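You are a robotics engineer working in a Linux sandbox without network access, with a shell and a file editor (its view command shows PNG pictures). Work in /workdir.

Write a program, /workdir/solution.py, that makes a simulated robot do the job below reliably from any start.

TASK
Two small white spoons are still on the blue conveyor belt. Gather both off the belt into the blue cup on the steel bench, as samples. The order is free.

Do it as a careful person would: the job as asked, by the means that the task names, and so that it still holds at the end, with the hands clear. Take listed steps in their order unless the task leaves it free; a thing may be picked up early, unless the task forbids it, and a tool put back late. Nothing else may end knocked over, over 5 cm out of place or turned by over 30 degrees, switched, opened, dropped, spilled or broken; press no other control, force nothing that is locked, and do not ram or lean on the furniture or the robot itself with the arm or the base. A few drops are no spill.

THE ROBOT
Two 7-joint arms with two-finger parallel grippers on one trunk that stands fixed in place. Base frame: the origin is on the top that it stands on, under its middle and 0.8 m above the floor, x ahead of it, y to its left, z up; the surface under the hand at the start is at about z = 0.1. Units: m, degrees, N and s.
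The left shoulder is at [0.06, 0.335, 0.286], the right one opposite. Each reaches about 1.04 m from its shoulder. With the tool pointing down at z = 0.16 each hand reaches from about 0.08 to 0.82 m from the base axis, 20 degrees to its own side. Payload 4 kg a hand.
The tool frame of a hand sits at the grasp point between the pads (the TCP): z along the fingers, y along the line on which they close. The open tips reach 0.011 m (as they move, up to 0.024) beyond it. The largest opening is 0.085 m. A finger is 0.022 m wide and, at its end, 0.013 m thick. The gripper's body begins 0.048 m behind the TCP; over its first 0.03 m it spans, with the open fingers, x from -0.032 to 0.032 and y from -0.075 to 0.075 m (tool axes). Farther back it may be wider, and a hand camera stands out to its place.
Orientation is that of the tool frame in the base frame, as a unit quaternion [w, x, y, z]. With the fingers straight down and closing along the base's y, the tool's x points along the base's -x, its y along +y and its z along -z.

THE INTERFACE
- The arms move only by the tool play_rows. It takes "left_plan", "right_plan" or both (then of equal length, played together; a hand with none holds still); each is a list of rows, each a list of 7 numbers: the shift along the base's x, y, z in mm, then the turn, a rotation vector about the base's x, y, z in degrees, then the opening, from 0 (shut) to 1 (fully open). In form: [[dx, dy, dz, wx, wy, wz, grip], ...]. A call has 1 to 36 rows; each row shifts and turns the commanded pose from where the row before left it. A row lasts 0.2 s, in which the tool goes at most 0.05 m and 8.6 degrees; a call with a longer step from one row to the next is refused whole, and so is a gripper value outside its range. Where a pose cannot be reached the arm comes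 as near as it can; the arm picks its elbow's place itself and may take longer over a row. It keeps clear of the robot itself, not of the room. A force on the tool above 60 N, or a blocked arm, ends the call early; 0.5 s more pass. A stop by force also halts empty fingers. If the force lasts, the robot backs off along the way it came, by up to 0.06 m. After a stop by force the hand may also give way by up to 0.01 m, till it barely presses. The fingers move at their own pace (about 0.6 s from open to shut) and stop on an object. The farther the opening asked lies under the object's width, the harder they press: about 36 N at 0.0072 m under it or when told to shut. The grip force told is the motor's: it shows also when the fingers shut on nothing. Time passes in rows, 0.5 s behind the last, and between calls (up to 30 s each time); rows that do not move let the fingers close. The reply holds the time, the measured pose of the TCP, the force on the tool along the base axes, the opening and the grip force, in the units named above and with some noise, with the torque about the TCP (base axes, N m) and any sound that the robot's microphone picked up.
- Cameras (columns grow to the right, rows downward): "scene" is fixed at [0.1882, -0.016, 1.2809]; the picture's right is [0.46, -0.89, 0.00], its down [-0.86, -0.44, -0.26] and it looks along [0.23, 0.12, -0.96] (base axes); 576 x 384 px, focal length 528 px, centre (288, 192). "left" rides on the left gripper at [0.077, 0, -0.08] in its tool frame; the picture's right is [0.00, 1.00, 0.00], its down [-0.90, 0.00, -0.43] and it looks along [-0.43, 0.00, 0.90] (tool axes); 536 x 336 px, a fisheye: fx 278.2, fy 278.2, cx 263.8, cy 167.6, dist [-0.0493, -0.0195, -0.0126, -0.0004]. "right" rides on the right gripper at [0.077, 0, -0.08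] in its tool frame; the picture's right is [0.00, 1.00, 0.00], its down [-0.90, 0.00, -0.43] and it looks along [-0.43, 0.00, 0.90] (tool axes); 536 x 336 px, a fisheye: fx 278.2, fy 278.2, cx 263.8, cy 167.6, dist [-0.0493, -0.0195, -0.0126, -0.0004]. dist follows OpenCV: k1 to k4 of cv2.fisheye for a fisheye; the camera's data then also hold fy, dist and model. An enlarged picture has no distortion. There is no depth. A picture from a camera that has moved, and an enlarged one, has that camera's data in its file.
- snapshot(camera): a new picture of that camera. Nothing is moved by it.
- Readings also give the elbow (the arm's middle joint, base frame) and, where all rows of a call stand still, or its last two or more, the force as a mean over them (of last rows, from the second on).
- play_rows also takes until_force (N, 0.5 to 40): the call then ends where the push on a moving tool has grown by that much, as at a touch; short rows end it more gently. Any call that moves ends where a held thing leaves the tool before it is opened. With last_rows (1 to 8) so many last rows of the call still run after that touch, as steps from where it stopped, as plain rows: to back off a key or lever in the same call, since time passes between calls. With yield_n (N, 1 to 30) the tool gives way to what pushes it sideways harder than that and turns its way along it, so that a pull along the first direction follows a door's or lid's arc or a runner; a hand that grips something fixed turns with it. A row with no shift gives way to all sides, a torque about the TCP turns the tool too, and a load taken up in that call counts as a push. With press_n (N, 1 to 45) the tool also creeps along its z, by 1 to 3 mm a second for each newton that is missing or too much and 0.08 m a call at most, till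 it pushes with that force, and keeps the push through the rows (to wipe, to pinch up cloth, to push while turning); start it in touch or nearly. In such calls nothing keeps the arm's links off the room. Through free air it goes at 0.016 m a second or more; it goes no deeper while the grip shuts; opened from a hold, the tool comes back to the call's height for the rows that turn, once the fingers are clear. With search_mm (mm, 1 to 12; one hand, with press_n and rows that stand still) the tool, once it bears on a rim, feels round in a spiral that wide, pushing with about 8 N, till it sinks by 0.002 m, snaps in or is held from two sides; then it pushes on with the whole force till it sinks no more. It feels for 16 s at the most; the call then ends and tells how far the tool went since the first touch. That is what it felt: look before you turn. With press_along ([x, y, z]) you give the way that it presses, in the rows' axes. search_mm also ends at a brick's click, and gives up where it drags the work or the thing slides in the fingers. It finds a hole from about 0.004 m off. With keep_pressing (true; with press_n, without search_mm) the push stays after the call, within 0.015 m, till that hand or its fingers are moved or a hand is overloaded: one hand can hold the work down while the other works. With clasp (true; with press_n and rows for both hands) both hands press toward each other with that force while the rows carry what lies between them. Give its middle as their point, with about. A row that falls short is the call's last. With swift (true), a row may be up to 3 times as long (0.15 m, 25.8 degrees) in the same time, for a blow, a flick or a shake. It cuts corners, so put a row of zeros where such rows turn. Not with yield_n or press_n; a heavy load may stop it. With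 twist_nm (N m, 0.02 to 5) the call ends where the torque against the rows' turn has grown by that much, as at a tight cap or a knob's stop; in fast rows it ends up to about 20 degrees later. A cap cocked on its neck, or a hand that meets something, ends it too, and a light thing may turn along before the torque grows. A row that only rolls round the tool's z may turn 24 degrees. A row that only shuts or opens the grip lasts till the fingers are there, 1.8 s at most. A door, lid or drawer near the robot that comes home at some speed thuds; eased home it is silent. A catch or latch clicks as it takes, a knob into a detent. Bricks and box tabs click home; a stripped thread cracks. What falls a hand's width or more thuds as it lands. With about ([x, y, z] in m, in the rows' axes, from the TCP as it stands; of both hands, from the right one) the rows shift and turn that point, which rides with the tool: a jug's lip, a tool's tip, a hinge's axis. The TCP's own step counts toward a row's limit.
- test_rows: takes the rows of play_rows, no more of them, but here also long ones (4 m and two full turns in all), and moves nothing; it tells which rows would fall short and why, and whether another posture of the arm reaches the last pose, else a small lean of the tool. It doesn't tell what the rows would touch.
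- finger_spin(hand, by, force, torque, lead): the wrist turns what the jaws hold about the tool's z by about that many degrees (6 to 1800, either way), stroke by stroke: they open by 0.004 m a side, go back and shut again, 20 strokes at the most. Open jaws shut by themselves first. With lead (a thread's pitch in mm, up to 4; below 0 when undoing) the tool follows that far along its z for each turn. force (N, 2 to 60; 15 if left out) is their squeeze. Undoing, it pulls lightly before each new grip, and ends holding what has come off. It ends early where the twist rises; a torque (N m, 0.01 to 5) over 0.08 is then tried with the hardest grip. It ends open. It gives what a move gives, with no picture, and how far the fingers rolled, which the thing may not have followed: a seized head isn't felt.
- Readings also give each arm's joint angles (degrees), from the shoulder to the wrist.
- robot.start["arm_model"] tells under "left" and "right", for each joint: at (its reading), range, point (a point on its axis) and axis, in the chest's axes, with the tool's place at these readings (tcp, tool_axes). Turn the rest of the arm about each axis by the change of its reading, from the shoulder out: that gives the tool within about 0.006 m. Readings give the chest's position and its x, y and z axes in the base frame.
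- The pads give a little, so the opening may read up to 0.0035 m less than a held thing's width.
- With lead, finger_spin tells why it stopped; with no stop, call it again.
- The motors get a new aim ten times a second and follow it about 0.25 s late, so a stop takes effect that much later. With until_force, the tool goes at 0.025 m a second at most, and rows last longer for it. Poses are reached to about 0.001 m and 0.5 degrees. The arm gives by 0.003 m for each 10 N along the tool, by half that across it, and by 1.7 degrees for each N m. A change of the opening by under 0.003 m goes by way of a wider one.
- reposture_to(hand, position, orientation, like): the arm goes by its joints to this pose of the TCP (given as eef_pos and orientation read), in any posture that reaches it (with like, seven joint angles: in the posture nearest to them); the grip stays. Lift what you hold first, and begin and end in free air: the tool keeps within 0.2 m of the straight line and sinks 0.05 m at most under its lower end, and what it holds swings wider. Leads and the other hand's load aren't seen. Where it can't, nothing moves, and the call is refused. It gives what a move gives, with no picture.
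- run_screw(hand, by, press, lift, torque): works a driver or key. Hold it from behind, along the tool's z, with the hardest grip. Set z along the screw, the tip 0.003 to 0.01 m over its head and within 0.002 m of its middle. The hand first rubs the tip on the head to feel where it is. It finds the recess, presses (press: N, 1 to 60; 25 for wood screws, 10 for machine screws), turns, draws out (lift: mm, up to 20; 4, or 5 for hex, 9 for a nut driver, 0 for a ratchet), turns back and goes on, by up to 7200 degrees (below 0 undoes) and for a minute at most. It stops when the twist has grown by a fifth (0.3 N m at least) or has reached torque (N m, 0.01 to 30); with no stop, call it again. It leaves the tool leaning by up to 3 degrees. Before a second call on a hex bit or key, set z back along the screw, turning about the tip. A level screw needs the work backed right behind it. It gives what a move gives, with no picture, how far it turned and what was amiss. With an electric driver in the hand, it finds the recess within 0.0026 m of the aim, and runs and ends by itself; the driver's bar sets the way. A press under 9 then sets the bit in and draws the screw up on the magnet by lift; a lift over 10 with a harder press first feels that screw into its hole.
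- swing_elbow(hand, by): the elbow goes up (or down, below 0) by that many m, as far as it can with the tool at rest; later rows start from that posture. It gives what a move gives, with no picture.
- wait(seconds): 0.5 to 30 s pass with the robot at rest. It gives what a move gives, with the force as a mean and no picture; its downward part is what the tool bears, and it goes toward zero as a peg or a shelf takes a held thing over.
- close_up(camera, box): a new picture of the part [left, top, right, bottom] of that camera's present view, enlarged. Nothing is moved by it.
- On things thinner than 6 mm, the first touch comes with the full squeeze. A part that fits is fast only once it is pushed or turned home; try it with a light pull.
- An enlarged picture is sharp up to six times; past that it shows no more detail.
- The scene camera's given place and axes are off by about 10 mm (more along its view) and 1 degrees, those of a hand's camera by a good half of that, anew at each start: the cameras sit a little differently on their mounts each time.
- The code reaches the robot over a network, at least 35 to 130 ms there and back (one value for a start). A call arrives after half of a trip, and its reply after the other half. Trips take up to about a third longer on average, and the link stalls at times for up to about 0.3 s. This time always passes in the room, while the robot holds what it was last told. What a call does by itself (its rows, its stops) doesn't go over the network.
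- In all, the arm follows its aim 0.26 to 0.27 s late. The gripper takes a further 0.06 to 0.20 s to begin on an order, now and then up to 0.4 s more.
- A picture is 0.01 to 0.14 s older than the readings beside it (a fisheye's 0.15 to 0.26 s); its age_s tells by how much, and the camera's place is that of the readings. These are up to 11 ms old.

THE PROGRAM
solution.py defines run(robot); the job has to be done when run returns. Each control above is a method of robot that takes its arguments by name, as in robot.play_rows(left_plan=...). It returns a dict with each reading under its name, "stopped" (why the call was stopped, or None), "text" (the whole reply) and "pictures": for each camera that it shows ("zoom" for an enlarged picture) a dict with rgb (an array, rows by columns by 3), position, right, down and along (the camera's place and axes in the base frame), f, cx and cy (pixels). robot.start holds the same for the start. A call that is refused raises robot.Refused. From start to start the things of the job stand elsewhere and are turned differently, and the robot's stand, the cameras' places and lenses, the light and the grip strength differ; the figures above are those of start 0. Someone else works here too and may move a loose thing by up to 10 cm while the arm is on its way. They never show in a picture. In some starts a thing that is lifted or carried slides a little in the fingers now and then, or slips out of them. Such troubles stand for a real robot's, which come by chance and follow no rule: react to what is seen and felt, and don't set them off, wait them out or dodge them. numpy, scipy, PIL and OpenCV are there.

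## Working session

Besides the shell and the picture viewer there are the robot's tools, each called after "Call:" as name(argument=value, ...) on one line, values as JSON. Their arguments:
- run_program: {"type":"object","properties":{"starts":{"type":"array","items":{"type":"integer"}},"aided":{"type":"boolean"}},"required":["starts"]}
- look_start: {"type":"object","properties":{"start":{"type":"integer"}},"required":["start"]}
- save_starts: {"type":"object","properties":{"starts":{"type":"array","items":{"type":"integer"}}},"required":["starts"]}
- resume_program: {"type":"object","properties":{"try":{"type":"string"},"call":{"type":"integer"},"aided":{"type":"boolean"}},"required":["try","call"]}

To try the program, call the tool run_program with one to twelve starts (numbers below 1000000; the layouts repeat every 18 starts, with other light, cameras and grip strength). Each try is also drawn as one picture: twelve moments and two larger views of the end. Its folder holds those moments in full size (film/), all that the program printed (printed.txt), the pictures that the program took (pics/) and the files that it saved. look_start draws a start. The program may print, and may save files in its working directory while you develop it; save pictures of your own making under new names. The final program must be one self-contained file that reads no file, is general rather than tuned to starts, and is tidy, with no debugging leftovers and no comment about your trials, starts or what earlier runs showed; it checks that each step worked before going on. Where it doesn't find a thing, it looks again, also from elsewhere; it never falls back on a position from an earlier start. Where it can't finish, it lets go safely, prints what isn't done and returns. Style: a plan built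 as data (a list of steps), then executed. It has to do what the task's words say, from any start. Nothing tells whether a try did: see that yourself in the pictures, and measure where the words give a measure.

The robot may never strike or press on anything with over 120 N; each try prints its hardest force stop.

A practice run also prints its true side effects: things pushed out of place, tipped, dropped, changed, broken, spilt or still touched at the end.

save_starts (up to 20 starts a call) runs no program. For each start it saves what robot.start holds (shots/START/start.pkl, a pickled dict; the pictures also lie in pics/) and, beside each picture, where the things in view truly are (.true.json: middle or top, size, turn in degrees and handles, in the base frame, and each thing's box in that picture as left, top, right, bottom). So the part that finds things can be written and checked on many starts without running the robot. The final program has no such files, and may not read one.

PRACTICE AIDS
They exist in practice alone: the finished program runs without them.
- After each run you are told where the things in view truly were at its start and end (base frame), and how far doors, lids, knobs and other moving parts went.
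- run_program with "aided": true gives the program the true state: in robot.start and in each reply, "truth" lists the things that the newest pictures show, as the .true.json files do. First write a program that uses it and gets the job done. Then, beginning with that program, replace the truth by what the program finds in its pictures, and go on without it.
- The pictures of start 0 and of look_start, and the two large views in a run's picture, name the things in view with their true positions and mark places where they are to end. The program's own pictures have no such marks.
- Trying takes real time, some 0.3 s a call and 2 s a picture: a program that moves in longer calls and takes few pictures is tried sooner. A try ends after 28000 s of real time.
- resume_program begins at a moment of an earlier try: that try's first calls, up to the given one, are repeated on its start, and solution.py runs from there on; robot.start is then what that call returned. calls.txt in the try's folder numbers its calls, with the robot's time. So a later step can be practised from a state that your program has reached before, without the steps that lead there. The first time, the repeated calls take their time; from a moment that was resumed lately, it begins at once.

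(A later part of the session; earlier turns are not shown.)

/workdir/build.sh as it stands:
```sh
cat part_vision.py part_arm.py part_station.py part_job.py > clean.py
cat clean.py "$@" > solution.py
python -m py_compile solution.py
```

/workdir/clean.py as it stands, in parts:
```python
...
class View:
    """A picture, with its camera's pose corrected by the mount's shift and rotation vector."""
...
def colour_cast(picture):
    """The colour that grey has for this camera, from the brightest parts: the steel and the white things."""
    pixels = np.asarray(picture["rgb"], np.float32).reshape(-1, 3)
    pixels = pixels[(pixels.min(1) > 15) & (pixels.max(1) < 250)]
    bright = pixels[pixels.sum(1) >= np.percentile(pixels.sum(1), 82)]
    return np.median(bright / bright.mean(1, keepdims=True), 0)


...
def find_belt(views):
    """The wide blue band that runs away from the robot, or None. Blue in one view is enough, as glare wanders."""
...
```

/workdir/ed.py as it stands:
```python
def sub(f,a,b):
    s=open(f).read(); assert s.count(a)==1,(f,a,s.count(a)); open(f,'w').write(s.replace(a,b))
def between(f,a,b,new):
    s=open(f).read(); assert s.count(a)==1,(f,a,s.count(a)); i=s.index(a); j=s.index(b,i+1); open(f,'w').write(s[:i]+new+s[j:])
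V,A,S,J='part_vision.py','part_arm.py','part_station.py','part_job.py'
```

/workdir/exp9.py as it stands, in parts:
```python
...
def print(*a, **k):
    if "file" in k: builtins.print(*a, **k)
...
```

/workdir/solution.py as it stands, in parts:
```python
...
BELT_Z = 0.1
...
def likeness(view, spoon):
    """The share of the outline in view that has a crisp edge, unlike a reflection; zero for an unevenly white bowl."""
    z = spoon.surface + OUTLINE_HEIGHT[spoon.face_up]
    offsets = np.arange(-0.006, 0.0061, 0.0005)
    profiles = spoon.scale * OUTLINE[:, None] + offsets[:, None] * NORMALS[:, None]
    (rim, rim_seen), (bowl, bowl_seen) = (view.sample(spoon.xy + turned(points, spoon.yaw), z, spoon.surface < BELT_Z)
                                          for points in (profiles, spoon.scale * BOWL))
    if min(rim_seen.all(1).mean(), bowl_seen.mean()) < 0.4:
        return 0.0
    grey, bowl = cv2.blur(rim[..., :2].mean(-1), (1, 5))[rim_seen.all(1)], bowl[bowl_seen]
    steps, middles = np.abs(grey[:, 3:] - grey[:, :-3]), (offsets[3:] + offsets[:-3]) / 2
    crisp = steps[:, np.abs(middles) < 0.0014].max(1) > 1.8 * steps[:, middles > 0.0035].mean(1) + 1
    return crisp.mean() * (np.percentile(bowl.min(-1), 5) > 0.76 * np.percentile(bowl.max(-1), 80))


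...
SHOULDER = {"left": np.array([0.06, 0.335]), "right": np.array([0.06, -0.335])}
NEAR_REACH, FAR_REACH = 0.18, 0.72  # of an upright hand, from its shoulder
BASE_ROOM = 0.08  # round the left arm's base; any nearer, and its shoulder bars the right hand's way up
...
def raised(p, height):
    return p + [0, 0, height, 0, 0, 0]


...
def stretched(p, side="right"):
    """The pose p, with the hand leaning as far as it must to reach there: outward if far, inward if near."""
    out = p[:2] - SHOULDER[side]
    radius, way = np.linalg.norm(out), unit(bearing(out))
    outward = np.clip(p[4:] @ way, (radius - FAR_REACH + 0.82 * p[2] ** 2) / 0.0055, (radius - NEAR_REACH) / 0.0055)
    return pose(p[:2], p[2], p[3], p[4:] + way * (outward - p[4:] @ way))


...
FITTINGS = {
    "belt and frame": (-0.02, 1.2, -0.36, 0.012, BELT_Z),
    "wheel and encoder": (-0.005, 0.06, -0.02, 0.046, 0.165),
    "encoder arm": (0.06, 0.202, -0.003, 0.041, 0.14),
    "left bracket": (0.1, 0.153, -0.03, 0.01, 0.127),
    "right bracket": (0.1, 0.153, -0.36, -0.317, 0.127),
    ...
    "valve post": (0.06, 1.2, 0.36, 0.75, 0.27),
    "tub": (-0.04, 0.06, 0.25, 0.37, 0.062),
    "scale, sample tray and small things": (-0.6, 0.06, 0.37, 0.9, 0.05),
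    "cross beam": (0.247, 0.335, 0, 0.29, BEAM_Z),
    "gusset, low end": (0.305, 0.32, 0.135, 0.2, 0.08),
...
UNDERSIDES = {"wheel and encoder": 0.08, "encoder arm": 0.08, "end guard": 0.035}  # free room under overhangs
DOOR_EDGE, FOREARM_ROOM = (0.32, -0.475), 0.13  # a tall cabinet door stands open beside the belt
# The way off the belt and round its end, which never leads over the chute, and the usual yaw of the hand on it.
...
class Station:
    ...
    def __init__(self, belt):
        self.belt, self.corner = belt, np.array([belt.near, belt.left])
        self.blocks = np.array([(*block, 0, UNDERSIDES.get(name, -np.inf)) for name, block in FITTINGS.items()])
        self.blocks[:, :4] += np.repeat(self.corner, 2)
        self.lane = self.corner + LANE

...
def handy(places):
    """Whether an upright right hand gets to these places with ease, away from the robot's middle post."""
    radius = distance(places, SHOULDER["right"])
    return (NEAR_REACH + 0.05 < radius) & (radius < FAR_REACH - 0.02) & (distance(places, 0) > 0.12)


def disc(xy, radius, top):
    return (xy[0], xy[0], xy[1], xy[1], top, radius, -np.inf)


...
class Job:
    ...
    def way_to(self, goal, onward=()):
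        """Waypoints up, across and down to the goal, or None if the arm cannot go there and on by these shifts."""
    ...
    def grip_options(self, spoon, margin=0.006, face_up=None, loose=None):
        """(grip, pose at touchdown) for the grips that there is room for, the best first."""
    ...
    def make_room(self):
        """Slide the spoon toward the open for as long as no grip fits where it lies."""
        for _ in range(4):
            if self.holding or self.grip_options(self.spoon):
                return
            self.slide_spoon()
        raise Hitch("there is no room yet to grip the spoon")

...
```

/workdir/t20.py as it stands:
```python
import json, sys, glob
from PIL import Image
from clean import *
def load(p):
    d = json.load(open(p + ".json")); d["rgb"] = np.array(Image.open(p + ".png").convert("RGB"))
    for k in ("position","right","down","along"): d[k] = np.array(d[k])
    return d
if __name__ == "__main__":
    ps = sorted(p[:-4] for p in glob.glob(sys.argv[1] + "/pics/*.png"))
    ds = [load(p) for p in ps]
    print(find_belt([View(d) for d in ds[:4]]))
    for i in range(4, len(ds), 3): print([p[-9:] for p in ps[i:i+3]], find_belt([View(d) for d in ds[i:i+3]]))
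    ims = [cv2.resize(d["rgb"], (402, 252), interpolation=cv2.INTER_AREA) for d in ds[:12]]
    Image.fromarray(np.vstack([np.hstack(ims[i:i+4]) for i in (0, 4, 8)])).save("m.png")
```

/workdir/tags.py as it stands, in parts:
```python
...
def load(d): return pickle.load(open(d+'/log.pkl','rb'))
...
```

```bash
cd /workdir; cp part_*.py bak/; python - <<'E'
from ed import *
sub(V,"np.percentile(bowl.min(-1), 5) > 0.76 *","np.percentile(bowl.min(-1), 15) > 0.74 *")
sub(A,"NEAR_REACH, FAR_REACH = 0.18, 0.72  # of an upright hand, from its shoulder","NEAR_REACH, FAR_REACH = 0.25, 0.72  # of an upright hand down at the bench, from its shoulder")
sub(A,"""    outward = np.clip(p[4:] @ way, (radius - FAR_REACH + 0.82 * p[2] ** 2) / 0.0055, (radius - NEAR_REACH) / 0.0055)
""","""    nearest, farthest = max(0.18, NEAR_REACH - 0.4 * p[2]), FAR_REACH - 0.82 * p[2] ** 2
    outward = np.clip(p[4:] @ way, (radius - farthest) / 0.0055, (radius - nearest) / 0.0055)
""")
sub(S,"(NEAR_REACH + 0.05 < radius)","(NEAR_REACH < radius)")
sub(S,'''    "belt and frame": (-0.02, 1.2, -0.36, 0.012, BELT_Z),
''','''    "belt": (0, 1.2, -0.348, 0.012, BELT_Z),
    "frame": (-0.02, 1.2, -0.36, 0.012, BELT_Z - 0.001),
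''')
sub(S,'''    "tub": (-0.04, 0.06, 0.25, 0.37, 0.062),
    "scale, sample tray and small things": (-0.6, 0.06, 0.37, 0.9, 0.05),
''','''    "scale": (-0.153, 0.06, 0.37, 0.54, 0.045),
    "sample tray": (-0.355, -0.222, 0.365, 0.54, 0.014),
    "card, pen and stamp": (-0.6, 0.06, 0.54, 0.9, 0.08),
''')
sub(S,'''DOOR_EDGE, FOREARM''','''TUB, TUB_RADIUS, TUB_Z = (0.014, 0.298), 0.055, 0.062
DOOR_EDGE, FOREARM''')
sub(S,'''        self.blocks = np.array([(*block, 0, UNDERSIDES.get(name, -np.inf)) for name, block in FITTINGS.items()])
''','''        self.blocks = np.array([*((*block, 0, UNDERSIDES.get(name, -np.inf)) for name, block in FITTINGS.items()),
                                disc(TUB, TUB_RADIUS, TUB_Z)])
''')
sub(J,'''        """Slide the spoon toward the open for as long as no grip fits where it lies."""
        for _ in range(4):
            if self.holding or self.grip_options(self.spoon):
''','''        """Slide the spoon toward the open for as long as no grip fits and is in reach where it lies."""
        for _ in range(4):
            if self.holding or any(self.way_to(raised(p, 0.015)) for _, p in self.grip_options(self.spoon)):
''')
E
sh build.sh; awk 'length>120' solution.py; python - <<'E'
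import pickle, json, glob, numpy as np
# are the loose bench things fixed relative to the belt?
rows={}
for d in sorted(glob.glob('shots/2[0-3]*')):
    T=[]
    for f in glob.glob(d+'/pics/*scene*.true.json'): T=json.load(open(f))
    T=T if isinstance(T,list) else T.get('things',T)
    b=[t for t in T if 'belt' in t['name']]
    if not b: continue
    for t in T:
        if 'centre' in t and 'centre' in b[0]: rows.setdefault(t['name'],[]).append(np.array(t['centre'][:2])-b[0]['centre'][:2])
for k,v in rows.items(): v=np.array(v); print(k,len(v),v.mean(0).round(3),v.std(0).round(3))
print(T[:2])
E
```

```text
[{'name': 'plastic spoon', 'centre': [0.588, -0.388, 0.103], 'size': [0.052, 0.026, 0.006], 'yaw': 22.0, 'tilt': 180, 'foot_top_z': [0.1, 0.106], 'box': [342, 105, 351, 119]}, {'name': 'sample cup', 'centre': [0.109, -0.061, 0.028], 'size': [0.084, 0.082, 0.055], 'yaw': -7.0, 'tilt': 0, 'foot_top_z': [0.0, 0.055], 'box': [241, 241, 265, 266]}]
```

```bash
cd /workdir; python - <<'E'
import pickle, json, glob, numpy as np
from t20 import load
from clean import *
rows={}
for d in sorted(glob.glob('shots/2[0-3]*')):
    s=pickle.load(open(d+'/start.pkl','rb'))
    b=find_belt([View({**p,'rgb':p['rgb']/colour_cast(p)}) for p in s['pictures'].values()])
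    if not b: continue
    for f in glob.glob(d+'/pics/*scene*.true.json'):
        for t in json.load(open(f)):
            if 'centre' in t: rows.setdefault(t['name'],[]).append([*(np.array(t['centre'][:2])-(b.near,b.left)),*t['size']])
for k,v in rows.items(): v=np.array(v); print(k,len(v),np.median(v,0).round(3),v[:,:2].std(0).round(3), v[:,:2].min(0).round(3), v[:,:2].max(0).round(3))
E
```

```text
(no output)
```

```bash
cd /workdir; ls shots | head -3; ls shots/200 shots/200/pics; python - <<'E'
import pickle, json, glob, numpy as np
from clean import *
rows={}
for d in sorted(glob.glob('shots/2[0-3]?')):
    s=pickle.load(open(d+'/start.pkl','rb'))
    b=find_belt([View({**p,'rgb':p['rgb']/colour_cast(p)}) for p in s['pictures'].values()])
    if not b: print(d,'none'); continue
    for f in glob.glob(d+'/**/*.true.json',recursive=True):
        for t in json.load(open(f)):
            c=t.get('centre') or t.get('top') or t.get('middle')
            if c: rows.setdefault(t['name'],[]).append([*(np.array(c[:2])-(b.near,b.left)),*t['size']])
for k,v in rows.items(): v=np.array(v); print(k,len(v),np.median(v,0).round(3),v[:,:2].std(0).round(3), v[:,:2].min(0).round(3), v[:,:2].max(0).round(3))
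E
```

```text
0
1
10
shots/200:
pics
start.pkl

shots/200/pics:
000_left.json
000_left.png
000_left.true.json
000_right.json
000_right.png
000_right.true.json
000_scene.json
000_scene.png
000_scene.true.jsonTraceback (most recent call last):
  File "<stdin>", line 10, in <module>
AttributeError: 'str' object has no attribute 'get'
```

```bash
cd /workdir; python - <<'E'
import pickle, json, glob, numpy as np
from clean import *
rows={}
for d in sorted(glob.glob('shots/2[0-3]?')):
    s=pickle.load(open(d+'/start.pkl','rb'))
    b=find_belt([View({**p,'rgb':p['rgb']/colour_cast(p)}) for p in s['pictures'].values()])
    if not b: print(d,'none'); continue
    for f in glob.glob(d+'/pics/*.true.json'):
        J=json.load(open(f)); T=next(v for v in J.values() if isinstance(v,list)) if isinstance(J,dict) else J
        for t in T:
            c=t.get('centre') or t.get('top') or t.get('middle')
            if c: rows.setdefault(t['name'],[]).append([*(np.array(c[:2])-(b.near,b.left)),*t.get('size',[0,0,0])[:2],t.get('yaw',0)])
for k,v in rows.items(): v=np.array(v); print(k,len(v),np.median(v,0).round(3),v.std(0).round(3), v[:,:2].min(0).round(3), v[:,:2].max(0).round(3))
E
```

```text
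plastic spoon 240 [ 0.269 -0.105  0.052  0.026 22.   ] [5.3000e-02 6.7000e-02 0.0000e+00 0.0000e+00 6.3012e+01] [ 0.118 -0.315] [ 0.408 -0.067]
sample cup 120 [ -0.134   0.131   0.084   0.082 -21.   ] [1.1900e-01 8.4000e-02 0.0000e+00 0.0000e+00 9.6125e+01] [-0.266 -0.056] [0.181 0.312]
encoder arm 120 [0.061 0.019 0.    0.    0.   ] [0.015 0.008 0.    0.    0.   ] [ 0.037 -0.   ] [0.111 0.033]
measuring wheel 120 [ 0.045 -0.018  0.     0.     0.   ] [0.015 0.008 0.    0.    0.   ] [ 0.021 -0.037] [ 0.095 -0.005]
pressure knob 120 [0.23  0.422 0.    0.    0.   ] [0.015 0.008 0.    0.    0.   ] [0.206 0.403] [0.28  0.435]
tub lid 120 [ 3.00e-02  2.93e-01  1.06e-01  1.06e-01 -9.00e+01] [0.015 0.008 0.    0.    0.   ] [0.006 0.274] [0.08  0.306]
batch tub 120 [ 3.00e-02  2.93e-01  9.80e-02  9.80e-02 -9.00e+01] [0.015 0.008 0.    0.    0.   ] [0.006 0.274] [0.08  0.306]
catch tray 117 [-1.80e-02 -1.82e-01  3.70e-01  2.01e-01 -9.00e+01] [0.015 0.008 0.    0.    0.   ] [-0.04  -0.202] [ 0.034 -0.17 ]
air shut-off valve 105 [0.228 0.489 0.    0.    0.   ] [0.015 0.008 0.    0.    0.   ] [0.206 0.469] [0.28  0.501]
valve cable 72 [0.466 0.269 0.    0.    0.   ] [0.017 0.008 0.    0.    0.   ] [0.439 0.249] [0.513 0.281]
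air hose 99 [0.505 0.266 0.    0.    0.   ] [0.027 0.052 0.    0.    0.   ] [0.477 0.244] [0.621 0.413]
sensor cable 120 [ 0.382 -0.513  0.     0.     0.   ] [0.08  0.312 0.    0.    0.   ] [ 0.358 -0.532] [0.579 0.214]
condensate cup 72 [ 2.33e-01  4.27e-01  6.80e-02  6.60e-02 -9.00e+01] [0.013 0.009 0.    0.    0.   ] [0.206 0.408] [0.268 0.44 ]
scorched spoon 135 [ 5.50e-02 -4.62e-01  5.20e-02  2.60e-02 -9.30e+01] [3.2000e-02 2.8000e-02 0.0000e+00 0.0000e+00 7.9157e+01] [-0.02  -0.533] [ 0.109 -0.444]
inspection dish 72 [ 2.30e-02 -4.88e-01  1.35e-01  1.10e-01 -9.00e+01] [0.015 0.006 0.    0.    0.   ] [ 0.011 -0.502] [ 0.075 -0.474]
main switch 27 [ 0.047 -0.614  0.     0.     0.   ] [0.012 0.006 0.    0.    0.   ] [ 0.037 -0.624] [ 0.077 -0.608]
scrap cup 15 [-9.70e-02 -4.92e-01  8.40e-02  8.20e-02 -9.00e+01] [0.014 0.005 0.    0.    0.   ] [-0.109 -0.504] [-0.069 -0.49 ]
front pusher 24 [0.533 0.158 0.    0.    0.   ] [0.015 0.011 0.    0.    0.   ] [0.506 0.137] [0.556 0.167]
tare key 18 [-0.105  0.394  0.     0.     0.   ] [0.007 0.006 0.    0.    0.   ] [-0.116  0.386] [-0.094  0.402]
bench scale 12 [-3.60e-02  4.37e-01  1.40e-01  1.90e-01 -9.00e+01] [0.011 0.01  0.    0.    0.   ] [-0.048  0.429] [-0.018  0.451]
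speed dial 12 [-0.024 -0.617  0.     0.     0.   ] [0.007 0.007 0.    0.    0.   ] [-0.031 -0.624] [-0.013 -0.608]
```

```bash
cd /workdir; sh build.sh harness.py exp9.py
```

```text
(no output)
```

Call:
run_program(starts=[217,260,286,275], aided=true)

```text
start 217: the program ran to its end; ended at 917 s after 816 calls; force stops 0; side effects: none; picture: runs/041_start217/film.png
truly, at the start (base frame, m): plastic spoon middle [0.588, -0.038, 0.103], turned 22.0 degrees; sample cup middle [0.139, 0.003, 0.028], turned 12.0 degrees; plastic spoon middle [0.522, -0.039, 0.103], turned -87.0 degrees; encoder arm middle [0.381, 0.081, 0.129], turned to -0.0 degrees (shut 0.0, open 100.0); measuring wheel middle [0.365, 0.044, 0.132], turned to -0.0 degrees (shut 0.0, open 360.0); tub lid middle [0.35, 0.355, 0.056], turned -90.0 degrees; sensor cable middle [0.692, -0.453, 0.14]; batch tub middle [0.35, 0.355, 0.029], turned -90.0 degrees; pressure knob middle [0.55, 0.484, 0.232], turned to 180.0 degrees (shut 0.0, open 180.0); scorched spoon middle [0.379, -0.395, 0.007], turned -93.0 degrees; catch tray middle [0.304, -0.121, 0.025], turned -90.0 degrees; inspection dish middle [0.345, -0.425, 0.008], turned -90.0 degrees; main switch middle [0.371, -0.555, 0.082], turned to 90.0 degrees (shut 0.0, open 90.0); scorched spoon middle [0.314, -0.456, 0.007], turned 86.0 degrees; speed dial middle [0.295, -0.555, 0.083], turned to 0.0 degrees (shut 0.0, open 120.0); air shut-off valve middle [0.55, 0.55, 0.231], turned to 90.0 degrees (shut 0.0, open 90.0)
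truly, at the end (base frame, m): plastic spoon middle [0.588, -0.038, 0.103], turned 22.0 degrees; sample cup middle [0.139, 0.003, 0.028], turned 12.0 degrees; plastic spoon middle [0.143, 0.093, 0.003], turned -69.0 degrees; measuring wheel middle [0.365, 0.044, 0.132], turned to -0.0 degrees (shut 0.0, open 360.0); encoder arm middle [0.381, 0.081, 0.129], turned to -0.0 degrees (shut 0.0, open 100.0); air shut-off valve middle [0.55, 0.55, 0.231], turned to 90.0 degrees (shut 0.0, open 90.0); pressure knob middle [0.55, 0.484, 0.232], turned to 180.0 degrees (shut 0.0, open 180.0); catch tray middle [0.304, -0.121, 0.025], turned -90.0 degrees; tub lid middle [0.35, 0.355, 0.056], turned -90.0 degrees; pre-inked stamp middle [0.34, 0.7, 0.038], turned -90.0 degrees; bench scale middle [0.28, 0.5, 0.021], turned -90.0 degrees; marker pen middle [0.39, 0.62, 0.009], turned -10.0 degrees; batch tub middle [0.35, 0.355, 0.029], turned -90.0 degrees; batch card middle [0.23, 0.675, 0.001], turned -86.0 degrees; tare key middle [0.212, 0.457, 0.036], slid to -0.0 (shut 0.0, open 0.002); spray bottle middle [0.58, 0.7, 0.135], turned -70.0 degrees
truly, parts that move: encoder arm turns from 0 (shut) to 100 (open) degrees: -0 at the start, -0 to -0 on the way, -0 at the end; measuring wheel turns from 0 (shut) to 360 (open) degrees: -0 at the start, -0 to -0 on the way, -0 at the end; pressure knob turns from 0 (shut) to 180 (open) degrees: 180 at the start, 180 to 180 on the way, 180 at the end; main switch turns from 0 (shut) to 90 (open) degrees: 90 at the start, 90 to 90 on the way, 90 at the end; speed dial turns from 0 (shut) to 120 (open) degrees: 0 at the start, 0 to 0 on the way, 0 at the end; air shut-off valve turns from 0 (shut) to 90 (open) degrees: 90 at the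 start, 90 to 90 on the way, 90 at the end; tare key slides from 0 (shut) to 2 (open) mm: -0 at the start, -0 to -0 on the way, -0 at the end; front pusher slides from 0 (shut) to 60 (open) mm: 0 at the start, 0 to 0 on the way, 0 at the end

start 260: the program ran to its end; ended at 623 s after 455 calls; force stops 0; side effects: none; picture: runs/041_start260/film.png
truly, at the start (base frame, m): plastic spoon middle [0.587, -0.388, 0.103], turned 22.0 degrees; sample cup middle [0.159, -0.013, 0.028], turned 175.0 degrees; plastic spoon middle [0.571, -0.483, 0.103], turned 139.0 degrees; pressure knob middle [0.55, 0.134, 0.232], turned to 180.0 degrees (shut 0.0, open 180.0); air shut-off valve middle [0.55, 0.2, 0.231], turned to 90.0 degrees (shut 0.0, open 90.0); encoder arm middle [0.381, -0.269, 0.129], turned to -0.0 degrees (shut 0.0, open 100.0); scorched spoon middle [0.379, -0.745, 0.007], turned -93.0 degrees; tub lid middle [0.35, 0.005, 0.056], turned -90.0 degrees; air hose middle [0.821, -0.025, 0.151]; valve cable middle [0.783, -0.02, 0.088]; inspection dish middle [0.345, -0.775, 0.008], turned -90.0 degrees; measuring wheel middle [0.365, -0.306, 0.132], turned to -0.0 degrees (shut 0.0, open 360.0); catch tray middle [0.304, -0.471, 0.025], turned -90.0 degrees; condensate cup middle [0.55, 0.139, 0.035], turned -90.0 degrees; batch tub middle [0.35, 0.005, 0.029], turned -90.0 degrees; main switch middle [0.371, -0.905, 0.082], turned to 90.0 degrees (shut 0.0, open 90.0)
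truly, at the end (base frame, m): plastic spoon middle [0.153, -0.064, 0.003], turned -6.0 degrees; sample cup middle [0.159, -0.013, 0.028], turned 175.0 degrees; plastic spoon middle [0.267, -0.08, 0.003], turned 170.0 degrees; tub lid middle [0.35, 0.005, 0.056], turned -90.0 degrees; encoder arm middle [0.381, -0.269, 0.129], turned to -0.0 degrees (shut 0.0, open 100.0); batch tub middle [0.35, 0.005, 0.029], turned -90.0 degrees; measuring wheel middle [0.365, -0.306, 0.132], turned to -0.0 degrees (shut 0.0, open 360.0); tare key middle [0.212, 0.107, 0.036], slid to -0.0 (shut 0.0, open 0.002); pressure knob middle [0.55, 0.134, 0.232], turned to 180.0 degrees (shut 0.0, open 180.0); bench scale middle [0.28, 0.15, 0.021], turned -90.0 degrees; air shut-off valve middle [0.55, 0.2, 0.231], turned to 90.0 degrees (shut 0.0, open 90.0); condensate cup middle [0.55, 0.139, 0.035], turned -90.0 degrees; sample tray middle [0.05, 0.15, 0.006], turned -90.0 degrees
truly, parts that move: pressure knob turns from 0 (shut) to 180 (open) degrees: 180 at the start, 180 to 180 on the way, 180 at the end; air shut-off valve turns from 0 (shut) to 90 (open) degrees: 90 at the start, 90 to 90 on the way, 90 at the end; encoder arm turns from 0 (shut) to 100 (open) degrees: -0 at the start, -0 to -0 on the way, -0 at the end; measuring wheel turns from 0 (shut) to 360 (open) degrees: -0 at the start, -0 to -0 on the way, -0 at the end; main switch turns from 0 (shut) to 90 (open) degrees: 90 at the start, 90 to 90 on the way, 90 at the end; speed dial turns from 0 (shut) to 120 (open) degrees: 0 at the start, 0 to 0 on the way, 0 at the end; start button slides from 0 (shut) to 4 (open) mm: -0 at the start, -0 to -0 on the way, -0 at the end; direction switch turns from 0 (shut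) to 60 (open) degrees: 0 at the start, 0 to 0 on the way, 0 at the end

start 286: the program ran to its end; ended at 631 s after 626 calls; force stops 0; side effects: none; picture: runs/041_start286/film.png
truly, at the start (base frame, m): plastic spoon middle [0.538, 0.012, 0.103], turned 22.0 degrees; sample cup middle [0.188, 0.242, 0.028], turned -67.0 degrees; plastic spoon middle [0.548, -0.098, 0.103], turned -29.0 degrees; encoder arm middle [0.331, 0.131, 0.129], turned to -0.0 degrees (shut 0.0, open 100.0); measuring wheel middle [0.315, 0.094, 0.132], turned to -0.0 degrees (shut 0.0, open 360.0); catch tray middle [0.254, -0.071, 0.025], turned -90.0 degrees; pressure knob middle [0.5, 0.534, 0.232], turned to 180.0 degrees (shut 0.0, open 180.0); tub lid middle [0.3, 0.405, 0.056], turned -90.0 degrees; scorched spoon middle [0.329, -0.345, 0.007], turned -93.0 degrees; sensor cable middle [0.642, -0.403, 0.14]; batch tub middle [0.3, 0.405, 0.029], turned -90.0 degrees; air shut-off valve middle [0.5, 0.6, 0.231], turned to 90.0 degrees (shut 0.0, open 90.0); inspection dish middle [0.295, -0.375, 0.008], turned -90.0 degrees; scorched spoon middle [0.264, -0.406, 0.007], turned 86.0 degrees; air hose middle [0.771, 0.375, 0.151]
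truly, at the end (base frame, m): plastic spoon middle [0.308, 0.129, 0.003], turned 170.0 degrees; sample cup middle [0.188, 0.242, 0.028], turned -67.0 degrees; plastic spoon middle [0.18, 0.335, 0.003], turned 32.0 degrees; encoder arm middle [0.331, 0.131, 0.129], turned to -0.0 degrees (shut 0.0, open 100.0); measuring wheel middle [0.315, 0.094, 0.132], turned to -0.0 degrees (shut 0.0, open 360.0); air shut-off valve middle [0.5, 0.6, 0.231], turned to 90.0 degrees (shut 0.0, open 90.0); pressure knob middle [0.5, 0.534, 0.232], turned to 180.0 degrees (shut 0.0, open 180.0); spray bottle trigger middle [0.518, 0.784, 0.225], turned to -0.0 degrees (shut 0.0, open 20.0); tub lid middle [0.3, 0.405, 0.056], turned -90.0 degrees; batch tub middle [0.3, 0.405, 0.029], turned -90.0 degrees; catch tray middle [0.254, -0.071, 0.025], turned -90.0 degrees; tare key middle [0.162, 0.507, 0.036], slid to -0.0 (shut 0.0, open 0.002); bench scale middle [0.23, 0.55, 0.021], turned -90.0 degrees; pre-inked stamp middle [0.29, 0.75, 0.038], turned -90.0 degrees; marker pen middle [0.34, 0.67, 0.009], turned -10.0 degrees; spray bottle middle [0.53, 0.75, 0.135], turned -70.0 degrees
truly, parts that move: encoder arm turns from 0 (shut) to 100 (open) degrees: -0 at the start, -0 to -0 on the way, -0 at the end; measuring wheel turns from 0 (shut) to 360 (open) degrees: -0 at the start, -0 to -0 on the way, -0 at the end; pressure knob turns from 0 (shut) to 180 (open) degrees: 180 at the start, 180 to 180 on the way, 180 at the end; air shut-off valve turns from 0 (shut) to 90 (open) degrees: 90 at the start, 90 to 90 on the way, 90 at the end; spray bottle trigger turns from 0 (shut) to 20 (open) degrees: -0 at the start, -0 to -0 on the way, -0 at the end; front pusher slides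 from 0 (shut) to 60 (open) mm: 0 at the start, 0 to 0 on the way, 0 at the end; tare key slides from 0 (shut) to 2 (open) mm: -0 at the start, -0 to -0 on the way, -0 at the end; speed dial turns from 0 (shut) to 120 (open) degrees: 0 at the start, 0 to 0 on the way, 0 at the end

start 275: the program ran to its end; ended at 371 s after 831 calls; force stops 0; side effects: spoon is still touched; picture: runs/041_start275/film.png
truly, at the start (base frame, m): plastic spoon middle [0.587, -0.388, 0.103], turned 22.0 degrees; sample cup middle [0.109, -0.061, 0.028], turned -7.0 degrees; plastic spoon middle [0.687, -0.468, 0.103], turned -14.0 degrees; pressure knob middle [0.55, 0.134, 0.232], turned to 180.0 degrees (shut 0.0, open 180.0); measuring wheel middle [0.365, -0.306, 0.132], turned to -0.0 degrees (shut 0.0, open 360.0); encoder arm middle [0.381, -0.269, 0.129], turned to -0.0 degrees (shut 0.0, open 100.0); air shut-off valve middle [0.55, 0.2, 0.231], turned to 90.0 degrees (shut 0.0, open 90.0); catch tray middle [0.304, -0.471, 0.025], turned -90.0 degrees; tub lid middle [0.35, 0.005, 0.056], turned -90.0 degrees; scorched spoon middle [0.379, -0.745, 0.007], turned -93.0 degrees; batch tub middle [0.35, 0.005, 0.029], turned -90.0 degrees; condensate cup middle [0.55, 0.139, 0.035], turned -90.0 degrees; inspection dish middle [0.345, -0.775, 0.008], turned -90.0 degrees; air hose middle [0.821, -0.025, 0.151]; scorched spoon middle [0.314, -0.806, 0.007], turned 86.0 degrees; scrap cup middle [0.225, -0.785, 0.028], turned -90.0 degrees
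truly, at the end (base frame, m): plastic spoon middle [0.289, 0.043, 0.003], turned 136.0 degrees; sample cup middle [0.109, -0.061, 0.028], turned -7.0 degrees; plastic spoon middle [0.481, -0.444, 0.103], turned 85.0 degrees; measuring wheel middle [0.365, -0.306, 0.132], turned to -0.0 degrees (shut 0.0, open 360.0); catch tray middle [0.304, -0.471, 0.025], turned -90.0 degrees; encoder arm middle [0.381, -0.269, 0.129], turned to -0.0 degrees (shut 0.0, open 100.0); scorched spoon middle [0.379, -0.745, 0.007], turned -93.0 degrees; inspection dish middle [0.345, -0.775, 0.008], turned -90.0 degrees; sensor cable middle [0.692, -0.803, 0.14]; spray bottle trigger middle [0.568, 0.384, 0.225], turned to -0.0 degrees (shut 0.0, open 20.0); scrap cup middle [0.225, -0.785, 0.028], turned -90.0 degrees
truly, parts that move: pressure knob turns from 0 (shut) to 180 (open) degrees: 180 at the start, 180 to 180 on the way, 180 at the end; measuring wheel turns from 0 (shut) to 360 (open) degrees: -0 at the start, -0 to -0 on the way, -0 at the end; encoder arm turns from 0 (shut) to 100 (open) degrees: -0 at the start, -0 to -0 on the way, -0 at the end; air shut-off valve turns from 0 (shut) to 90 (open) degrees: 90 at the start, 90 to 90 on the way, 90 at the end; spray bottle trigger turns from 0 (shut) to 20 (open) degrees: -0 at the start, -0 to -0 on the way, -0 at the end; main switch turns from 0 (shut) to 90 (open) degrees: 90 at the start, 90 to 90 on the way, 90 at the end; front pusher slides from 0 (shut) to 60 (open) mm: 0 at the start, 0 to 0 on the way, 0 at the end; tare key slides from 0 (shut) to 2 (open) mm: -0 at the start, -0 to -0 on the way, -0 at the end
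```

```bash
cd /workdir; for s in 217 260 286 275; do echo == $s; cut -c1-170 runs/041_start$s/drops.txt; grep HITCH runs/041_start$s/trace.txt | uniq -c; done
```

```text
== 217
drop 1 at [-0.017  0.045] cup [-0.195 -0.053] t 55.4
       count_cup [([-0.051, 0.108, 0.003], 123.0, 0)]
   recovered at [-0.053  0.114] t 86.3
drop 2 at [-0.03  -0.039] cup [-0.195 -0.054] t 91.6
       count_cup [([-0.076, 0.046, 0.003], 81.0, 0)]
       confirm [([-0.077, 0.083, 0.003], 80.0, 0)]
   recovered at [-0.076  0.089] t 340.5
drop 3 at [-0.049 -0.013] cup [-0.195 -0.053] t 345.4
       count_cup [([-0.071, -0.046, 0.003], -61.0, 0)]
       confirm [([-0.09, -0.079, 0.003], -61.0, 0)]
       confirm [([-0.029, -0.074, 0.003], -59.0, 0)]
   recovered at [-0.03  -0.071] t 700.3
drop 4 at [0.02  0.047] cup [-0.195 -0.054] t 706.1
       count_cup [([0.068, 0.012, 0.003], -67.0, 0)]
       confirm [([0.073, 0.038, 0.003], -38.0, 0)]
       confirm [([0.053, 0.061, 0.003], -38.0, 0)]
       confirm [([0.035, 0.094, 0.003], -39.0, 0)]
       confirm [([0.005, 0.091, 0.003], -74.0, 0)]
   recovered at [0.006 0.088] t 911.8
      2   HITCH dropped
      1   HITCH the spoon lies where the fingers cannot get at it
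      1   HITCH no spoon was found outside the cup
      1   HITCH the spoon lies where the fingers cannot get at it
      1   HITCH dropped
      1   HITCH the spoon lies where the fingers cannot get at it
      1   HITCH no spoon was found outside the cup
      1   HITCH the spoon lies where the fingers cannot get at it
      1   HITCH dropped
      1   HITCH done
== 260
drop 1 at [-0.024 -0.056] cup [-0.178  0.28 ] t 76.7
       count_cup [([-0.005, -0.054, 0.003], -4.0, 180)]
   GAVE UP
drop 2 at [-0.016 -0.061] cup [-0.177  0.28 ] t 402.1
       count_cup [([-0.006, -0.051, 0.003], -6.0, 180), ([-0.018, -0.096, 0.003], -116.0, 0)]
   recovered at [-0.021 -0.1  ] t 450.0
drop 3 at [0.056 0.001] cup [-0.177  0.28 ] t 458.7
       count_cup [([-0.006, -0.051, 0.003], -6.0, 180), ([0.071, 0.036, 0.003], 91.0, 0)]
       confirm [([-0.006, -0.051, 0.003], -6.0, 180), ([0.086, 0.013, 0.003], 59.0, 0)]
   recovered at [0.087 0.015] t 531.2
drop 4 at [ 0.049 -0.033] cup [-0.177  0.281] t 543.1
       count_cup [([-0.006, -0.052, 0.003], -6.0, 180), ([0.087, -0.067, 0.003], 160.0, 180)]
       confirm [([-0.006, -0.052, 0.003], -6.0, 180), ([0.116, -0.066, 0.003], 160.0, 180)]
   recovered at [ 0.123 -0.066] t 617.8
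      1   HITCH the spoon is no longer where it was
      1   HITCH dropped
      1   HITCH the spoon lies where the fingers cannot get at it
      1   HITCH the fingertips did not land where the spoon lies
      2   HITCH no spoon was found outside the cup
      3   HITCH dropped
      1   HITCH done
== 286
drop 1 at [0.011 0.046] cup [-0.104  0.137] t 55.5
       count_cup [([0.03, 0.068, 0.003], 28.0, 180)]
       confirm [([0.005, 0.081, 0.003], 31.0, 180)]
       confirm [([-0.008, 0.093, 0.003], 32.0, 180)]
   GAVE UP
drop 2 at [ 0.036 -0.035] cup [-0.104  0.136] t 398.8
       count_cup [([0.12, -0.112, 0.003], 170.0, 0), ([-0.008, 0.094, 0.003], 32.0, 180)]
   GAVE UP
      1   HITCH dropped
      1   HITCH the spoon did not slide along with the fingers
      2   HITCH no spoon was found outside the cup
      1   HITCH dropped
      1   HITCH the spoon lies where the fingers cannot get at it
      2   HITCH no spoon was found outside the cup
      1   HITCH no more spoons
== 275
drop 1 at [0.043 0.027] cup [-0.222  0.23 ] t 61.6
       count_cup [([0.179, 0.106, 0.003], 136.0, 0)]
   GAVE UP
      1   HITCH dropped
      2   HITCH no spoon was found outside the cup
     27   HITCH the cup was not in reach
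      1   HITCH the spoon slipped out of the fingers
```

```bash
cd /workdir; f=runs/041_start275/trace.txt; n=$(grep -n "cup was not in reach" $f | head -1 | cut -d: -f1); sed -n "$((n-42)),$((n+6))p" $f | cut -c1-250; echo ...; tail -22 $f | cut -c1-250
```

```text
   232.4 r n17 [0.4999, -0.5114, 0.3] w 0.0847 j7 114.4 F [-0.2, 0.5, -0.3]  
   snap 36 right [([0.289, 0.043, 0.003], 136.0, 0), ([0.109, -0.061, 0.028], -7.0, 0), ([0.687, -0.468, 0.103], -14.0, 0)]
   239.9 r n12 [0.5773, -0.3456, 0.3001] w 0.0847 j7 57.1 F [-0.8, -0.3, -0.4]  
   snap 37 right [([0.289, 0.043, 0.003], 136.0, 0), ([0.109, -0.061, 0.028], -7.0, 0), ([0.687, -0.468, 0.103], -14.0, 0)]
   248.2 r n16 [0.5754, -0.4632, 0.3003] w 0.0847 j7 -10.4 F [-0.4, -0.5, -0.8]  
   snap 38 right [([0.289, 0.043, 0.003], 136.0, 0), ([0.109, -0.061, 0.028], -7.0, 0), ([0.687, -0.468, 0.103], -14.0, 0)]
confirm (array([ 0.687, -0.468]), 345, 0.1, 0.82)
   257.8 r n26 [0.7327, -0.4805, 0.198] w 0.0847 j7 166.7 F [0.1, 0.0, 0.0]  
   snap 39 right [([0.289, 0.043, 0.003], 136.0, 0), ([0.109, -0.061, 0.028], -7.0, 0), ([0.687, -0.468, 0.103], -14.0, 0)]
  end confirm cpu 1.7 leads ['0.688 -0.469 346 z0.1 U 0.87'] cup [ 0.1095 -0.0614] white 0.0 in 0
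grip_spoon
   265.0 r n24 [0.6931, -0.4701, 0.1465] w 0.0434 j7 -23.7 F [0.0, 0.2, -0.7]  
   266.2 r n3 [0.6917, -0.4689, 0.1372] w 0.0434 j7 -25.1 F [0.3, -0.9, -0.1]  
   snap 40 right [([0.289, 0.043, 0.003], 136.0, 0), ([0.109, -0.061, 0.028], -7.0, 0), ([0.687, -0.468, 0.103], -14.0, 0)]
   268.4 r n11 [0.694, -0.4698, 0.1221] w 0.0434 j7 -25.4 F [0.0, -0.4, 1.0] {'until_force': 3} stopped in row 7 (right hand): the force on the tool changed by as muc
   269.5 r n3 [0.6932, -0.47, 0.1234] w 0.0434 j7 -24.4 F [0.2, -0.3, 1.1]  
   271.1 r n3 [0.6928, -0.4697, 0.1239] w 0.0256 j7 -24.5 F [-0.2, -0.7, -0.1]  
   272.7 r n5 [0.6926, -0.4703, 0.1435] w 0.0261 j7 -23.7 F [0.3, -0.2, -0.1]  
  end grip_spoon cpu 0.2 leads [] cup [ 0.1095 -0.0614] white 0.0 in 0
carry_spoon
   test: right hand would fall short: row 13, 14, 15, 16 (row 13: joint 1 at its end (1 is at the shoulder); short by 0.053 m and 0.0 degrees; another posture of the arm reaches the last pose)
   test: right hand would fall short: row 12, 13, 14, 15 (row 12: joint 1 at its end (1 is at the shoulder); short by 0.053 m and 0.0 degrees; another posture of the arm reaches the last pose)
   test: right hand would fall short: row 14, 15, 16, 17 (row 14: joint 1 at its end (1 is at the shoulder); short by 0.054 m and 0.0 degrees; another posture of the arm reaches the last pose)
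   test: right hand would fall short: row 11, 12, 13, 14 (row 11: joint 1 at its end (1 is at the shoulder); short by 0.052 m and 0.0 degrees; another posture of the arm reaches the last pose)
   test: right hand would fall short: row 15, 16, 17, 18 (row 15: joint 1 at its end (1 is at the shoulder); short by 0.054 m and 0.0 degrees; another posture of the arm reaches the last pose)
   test: right hand would fall short: row 10, 11, 12, 13 (row 10: joint 1 at its end (1 is at the shoulder); short by 0.047 m and 0.0 degrees; another posture of the arm reaches the last pose)
   test: right hand would fall short: row 16, 17, 18, 19 (row 16: joint 1 at its end (1 is at the shoulder); short by 0.054 m and 0.0 degrees; another posture of the arm reaches the last pose)
   test: right hand would fall short: row 9, 10, 11, 12 (row 9: joint 1 at its end (1 is at the shoulder); short by 0.01 m and 0.0 degrees; another posture of the arm reaches the last pose)
   test: right hand would fall short: row 17, 18, 19, 20 (row 17: joint 1 at its end (1 is at the shoulder); short by 0.053 m and 0.0 degrees; another posture of the arm reaches the last pose)
   test: right hand would fall short: row 9, 10, 11, 12 (row 9: joint 1 at its end (1 is at the shoulder); short by 0.009 m and 0.0 degrees; another posture of the arm reaches the last pose)
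   test: right hand would fall short: row 18, 19, 20, 21 (row 18: joint 1 at its end (1 is at the shoulder); short by 0.055 m and 0.0 degrees; another posture of the arm reaches the last pose)
   test: right hand would fall short: row 9, 10, 11, 12 (row 9: joint 1 at its end (1 is at the shoulder); short by 0.009 m and 0.0 degrees; another posture of the arm reaches the last pose)
   test: right hand would fall short: row 19, 20, 21, 22 (row 19: joint 1 at its end (1 is at the shoulder); short by 0.055 m and 0.0 degrees; another posture of the arm reaches the last pose)
   test: right hand would fall short: row 9, 10, 11, 12 (row 9: joint 1 at its end (1 is at the shoulder); short by 0.008 m and 0.0 degrees; another posture of the arm reaches the last pose)
   test: right hand would fall short: row 20, 21, 22, 23 (row 20: joint 1 at its end (1 is at the shoulder); short by 0.056 m and 0.0 degrees; another posture of the arm reaches the last pose)
   test: right hand would fall short: row 9, 10, 11, 12 (row 9: joint 1 at its end (1 is at the shoulder); short by 0.008 m and 0.0 degrees; another posture of the arm reaches the last pose)
   test: right hand would fall short: row 21, 22, 23, 24 (row 21: joint 1 at its end (1 is at the shoulder); short by 0.049 m and 0.0 degrees; another posture of the arm reaches the last pose)
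   test: right hand would fall short: row 9, 10, 11, 12 (row 9: joint 1 at its end (1 is at the shoulder); short by 0.008 m and 0.0 degrees; another posture of the arm reaches the last pose)
   test: right hand would fall short: row 22, 23, 24, 25 (row 22: joint 1 at its end (1 is at the shoulder); short by 0.05 m and 0.0 degrees; another posture of the arm reaches the last pose)
   test: right hand would fall short: row 9, 10, 11, 12 (row 9: joint 1, 7 at its end (1 is at the shoulder); short by 0.009 m and 0.0 degrees; another posture of the arm reaches the last pose)
   test: right hand would fall short: row 23, 24, 25, 26 (row 23: joint 1 at its end (1 is at the shoulder); short by 0.054 m and 0.0 degrees; another posture of the arm reaches the last pose)
   test: right hand would fall short: row 18, 19, 24, 25, 26, 27 (row 18: joint 6, 7 at its end (1 is at the shoulder); short by 0.005 m and 6.0 degrees; another posture of the arm reaches the last pose)
  HITCH the cup was not in reach
  end carry_spoon cpu 2.2 leads [] cup [ 0.1095 -0.0614] white 0.0 in 0
count_cup
find_spoon
grip_spoon
  end grip_spoon cpu 0.0 leads [] cup [ 0.1095 -0.0614] white 0.0 in 0
carry_spoon
...
   test: right hand would fall short: row 9, 10, 11, 12 (row 9: joint 1 at its end (1 is at the shoulder); short by 0.01 m and 0.0 degrees; another posture of the arm reaches the last pose)
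   test: right hand would fall short: row 17, 18, 19, 20 (row 17: joint 1 at its end (1 is at the shoulder); short by 0.053 m and 0.0 degrees; another posture of the arm reaches the last pose)
   test: right hand would fall short: row 9, 10, 11, 12 (row 9: joint 1 at its end (1 is at the shoulder); short by 0.009 m and 0.0 degrees; another posture of the arm reaches the last pose)
   test: right hand would fall short: row 18, 19, 20, 21 (row 18: joint 1 at its end (1 is at the shoulder); short by 0.055 m and 0.0 degrees; another posture of the arm reaches the last pose)
   test: right hand would fall short: row 9, 10, 11, 12 (row 9: joint 1 at its end (1 is at the shoulder); short by 0.009 m and 0.0 degrees; another posture of the arm reaches the last pose)
   test: right hand would fall short: row 19, 20, 21, 22 (row 19: joint 1 at its end (1 is at the shoulder); short by 0.055 m and 0.0 degrees; another posture of the arm reaches the last pose)
   test: right hand would fall short: row 9, 10, 11, 12 (row 9: joint 1 at its end (1 is at the shoulder); short by 0.008 m and 0.0 degrees; another posture of the arm reaches the last pose)
   test: right hand would fall short: row 20, 21, 22, 23 (row 20: joint 1 at its end (1 is at the shoulder); short by 0.056 m and 0.0 degrees; another posture of the arm reaches the last pose)
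   test: right hand would fall short: row 9, 10, 11, 12 (row 9: joint 1 at its end (1 is at the shoulder); short by 0.008 m and 0.0 degrees; another posture of the arm reaches the last pose)
   test: right hand would fall short: row 21, 22, 23, 24 (row 21: joint 1 at its end (1 is at the shoulder); short by 0.049 m and 0.0 degrees; another posture of the arm reaches the last pose)
   test: right hand would fall short: row 9, 10, 11, 12 (row 9: joint 1 at its end (1 is at the shoulder); short by 0.008 m and 0.0 degrees; another posture of the arm reaches the last pose)
   test: right hand would fall short: row 22, 23, 24, 25 (row 22: joint 1 at its end (1 is at the shoulder); short by 0.05 m and 0.0 degrees; another posture of the arm reaches the last pose)
   test: right hand would fall short: row 9, 10, 11, 12 (row 9: joint 1, 7 at its end (1 is at the shoulder); short by 0.009 m and 0.0 degrees; another posture of the arm reaches the last pose)
   test: right hand would fall short: row 23, 24, 25, 26 (row 23: joint 1 at its end (1 is at the shoulder); short by 0.054 m and 0.0 degrees; another posture of the arm reaches the last pose)
   test: right hand would fall short: row 18, 19, 24, 25, 26, 27 (row 18: joint 6, 7 at its end (1 is at the shoulder); short by 0.005 m and 6.0 degrees; another posture of the arm reaches the last pose)
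  HITCH the cup was not in reach
  end carry_spoon cpu 2.7 leads [] cup [ 0.1095 -0.0614] white 0.0 in 0
stand_down
   369.8 r n18 [0.4811, -0.4627, 0.141] w 0.0261 j7 52.1 F [-0.6, 0.6, -0.6]  
   371.4 r n36 [0.481, -0.4625, 0.1303] w 0.0 j7 51.5 F [-0.1, 0.9, 0.1] {'until_force': 3} stopped in row 5 (right hand): the force on the tool changed by as muc
  HITCH the spoon slipped out of the fingers
  end stand_down cpu 0.0 leads [] cup [ 0.1095 -0.0614] white 0.0 in 0
```

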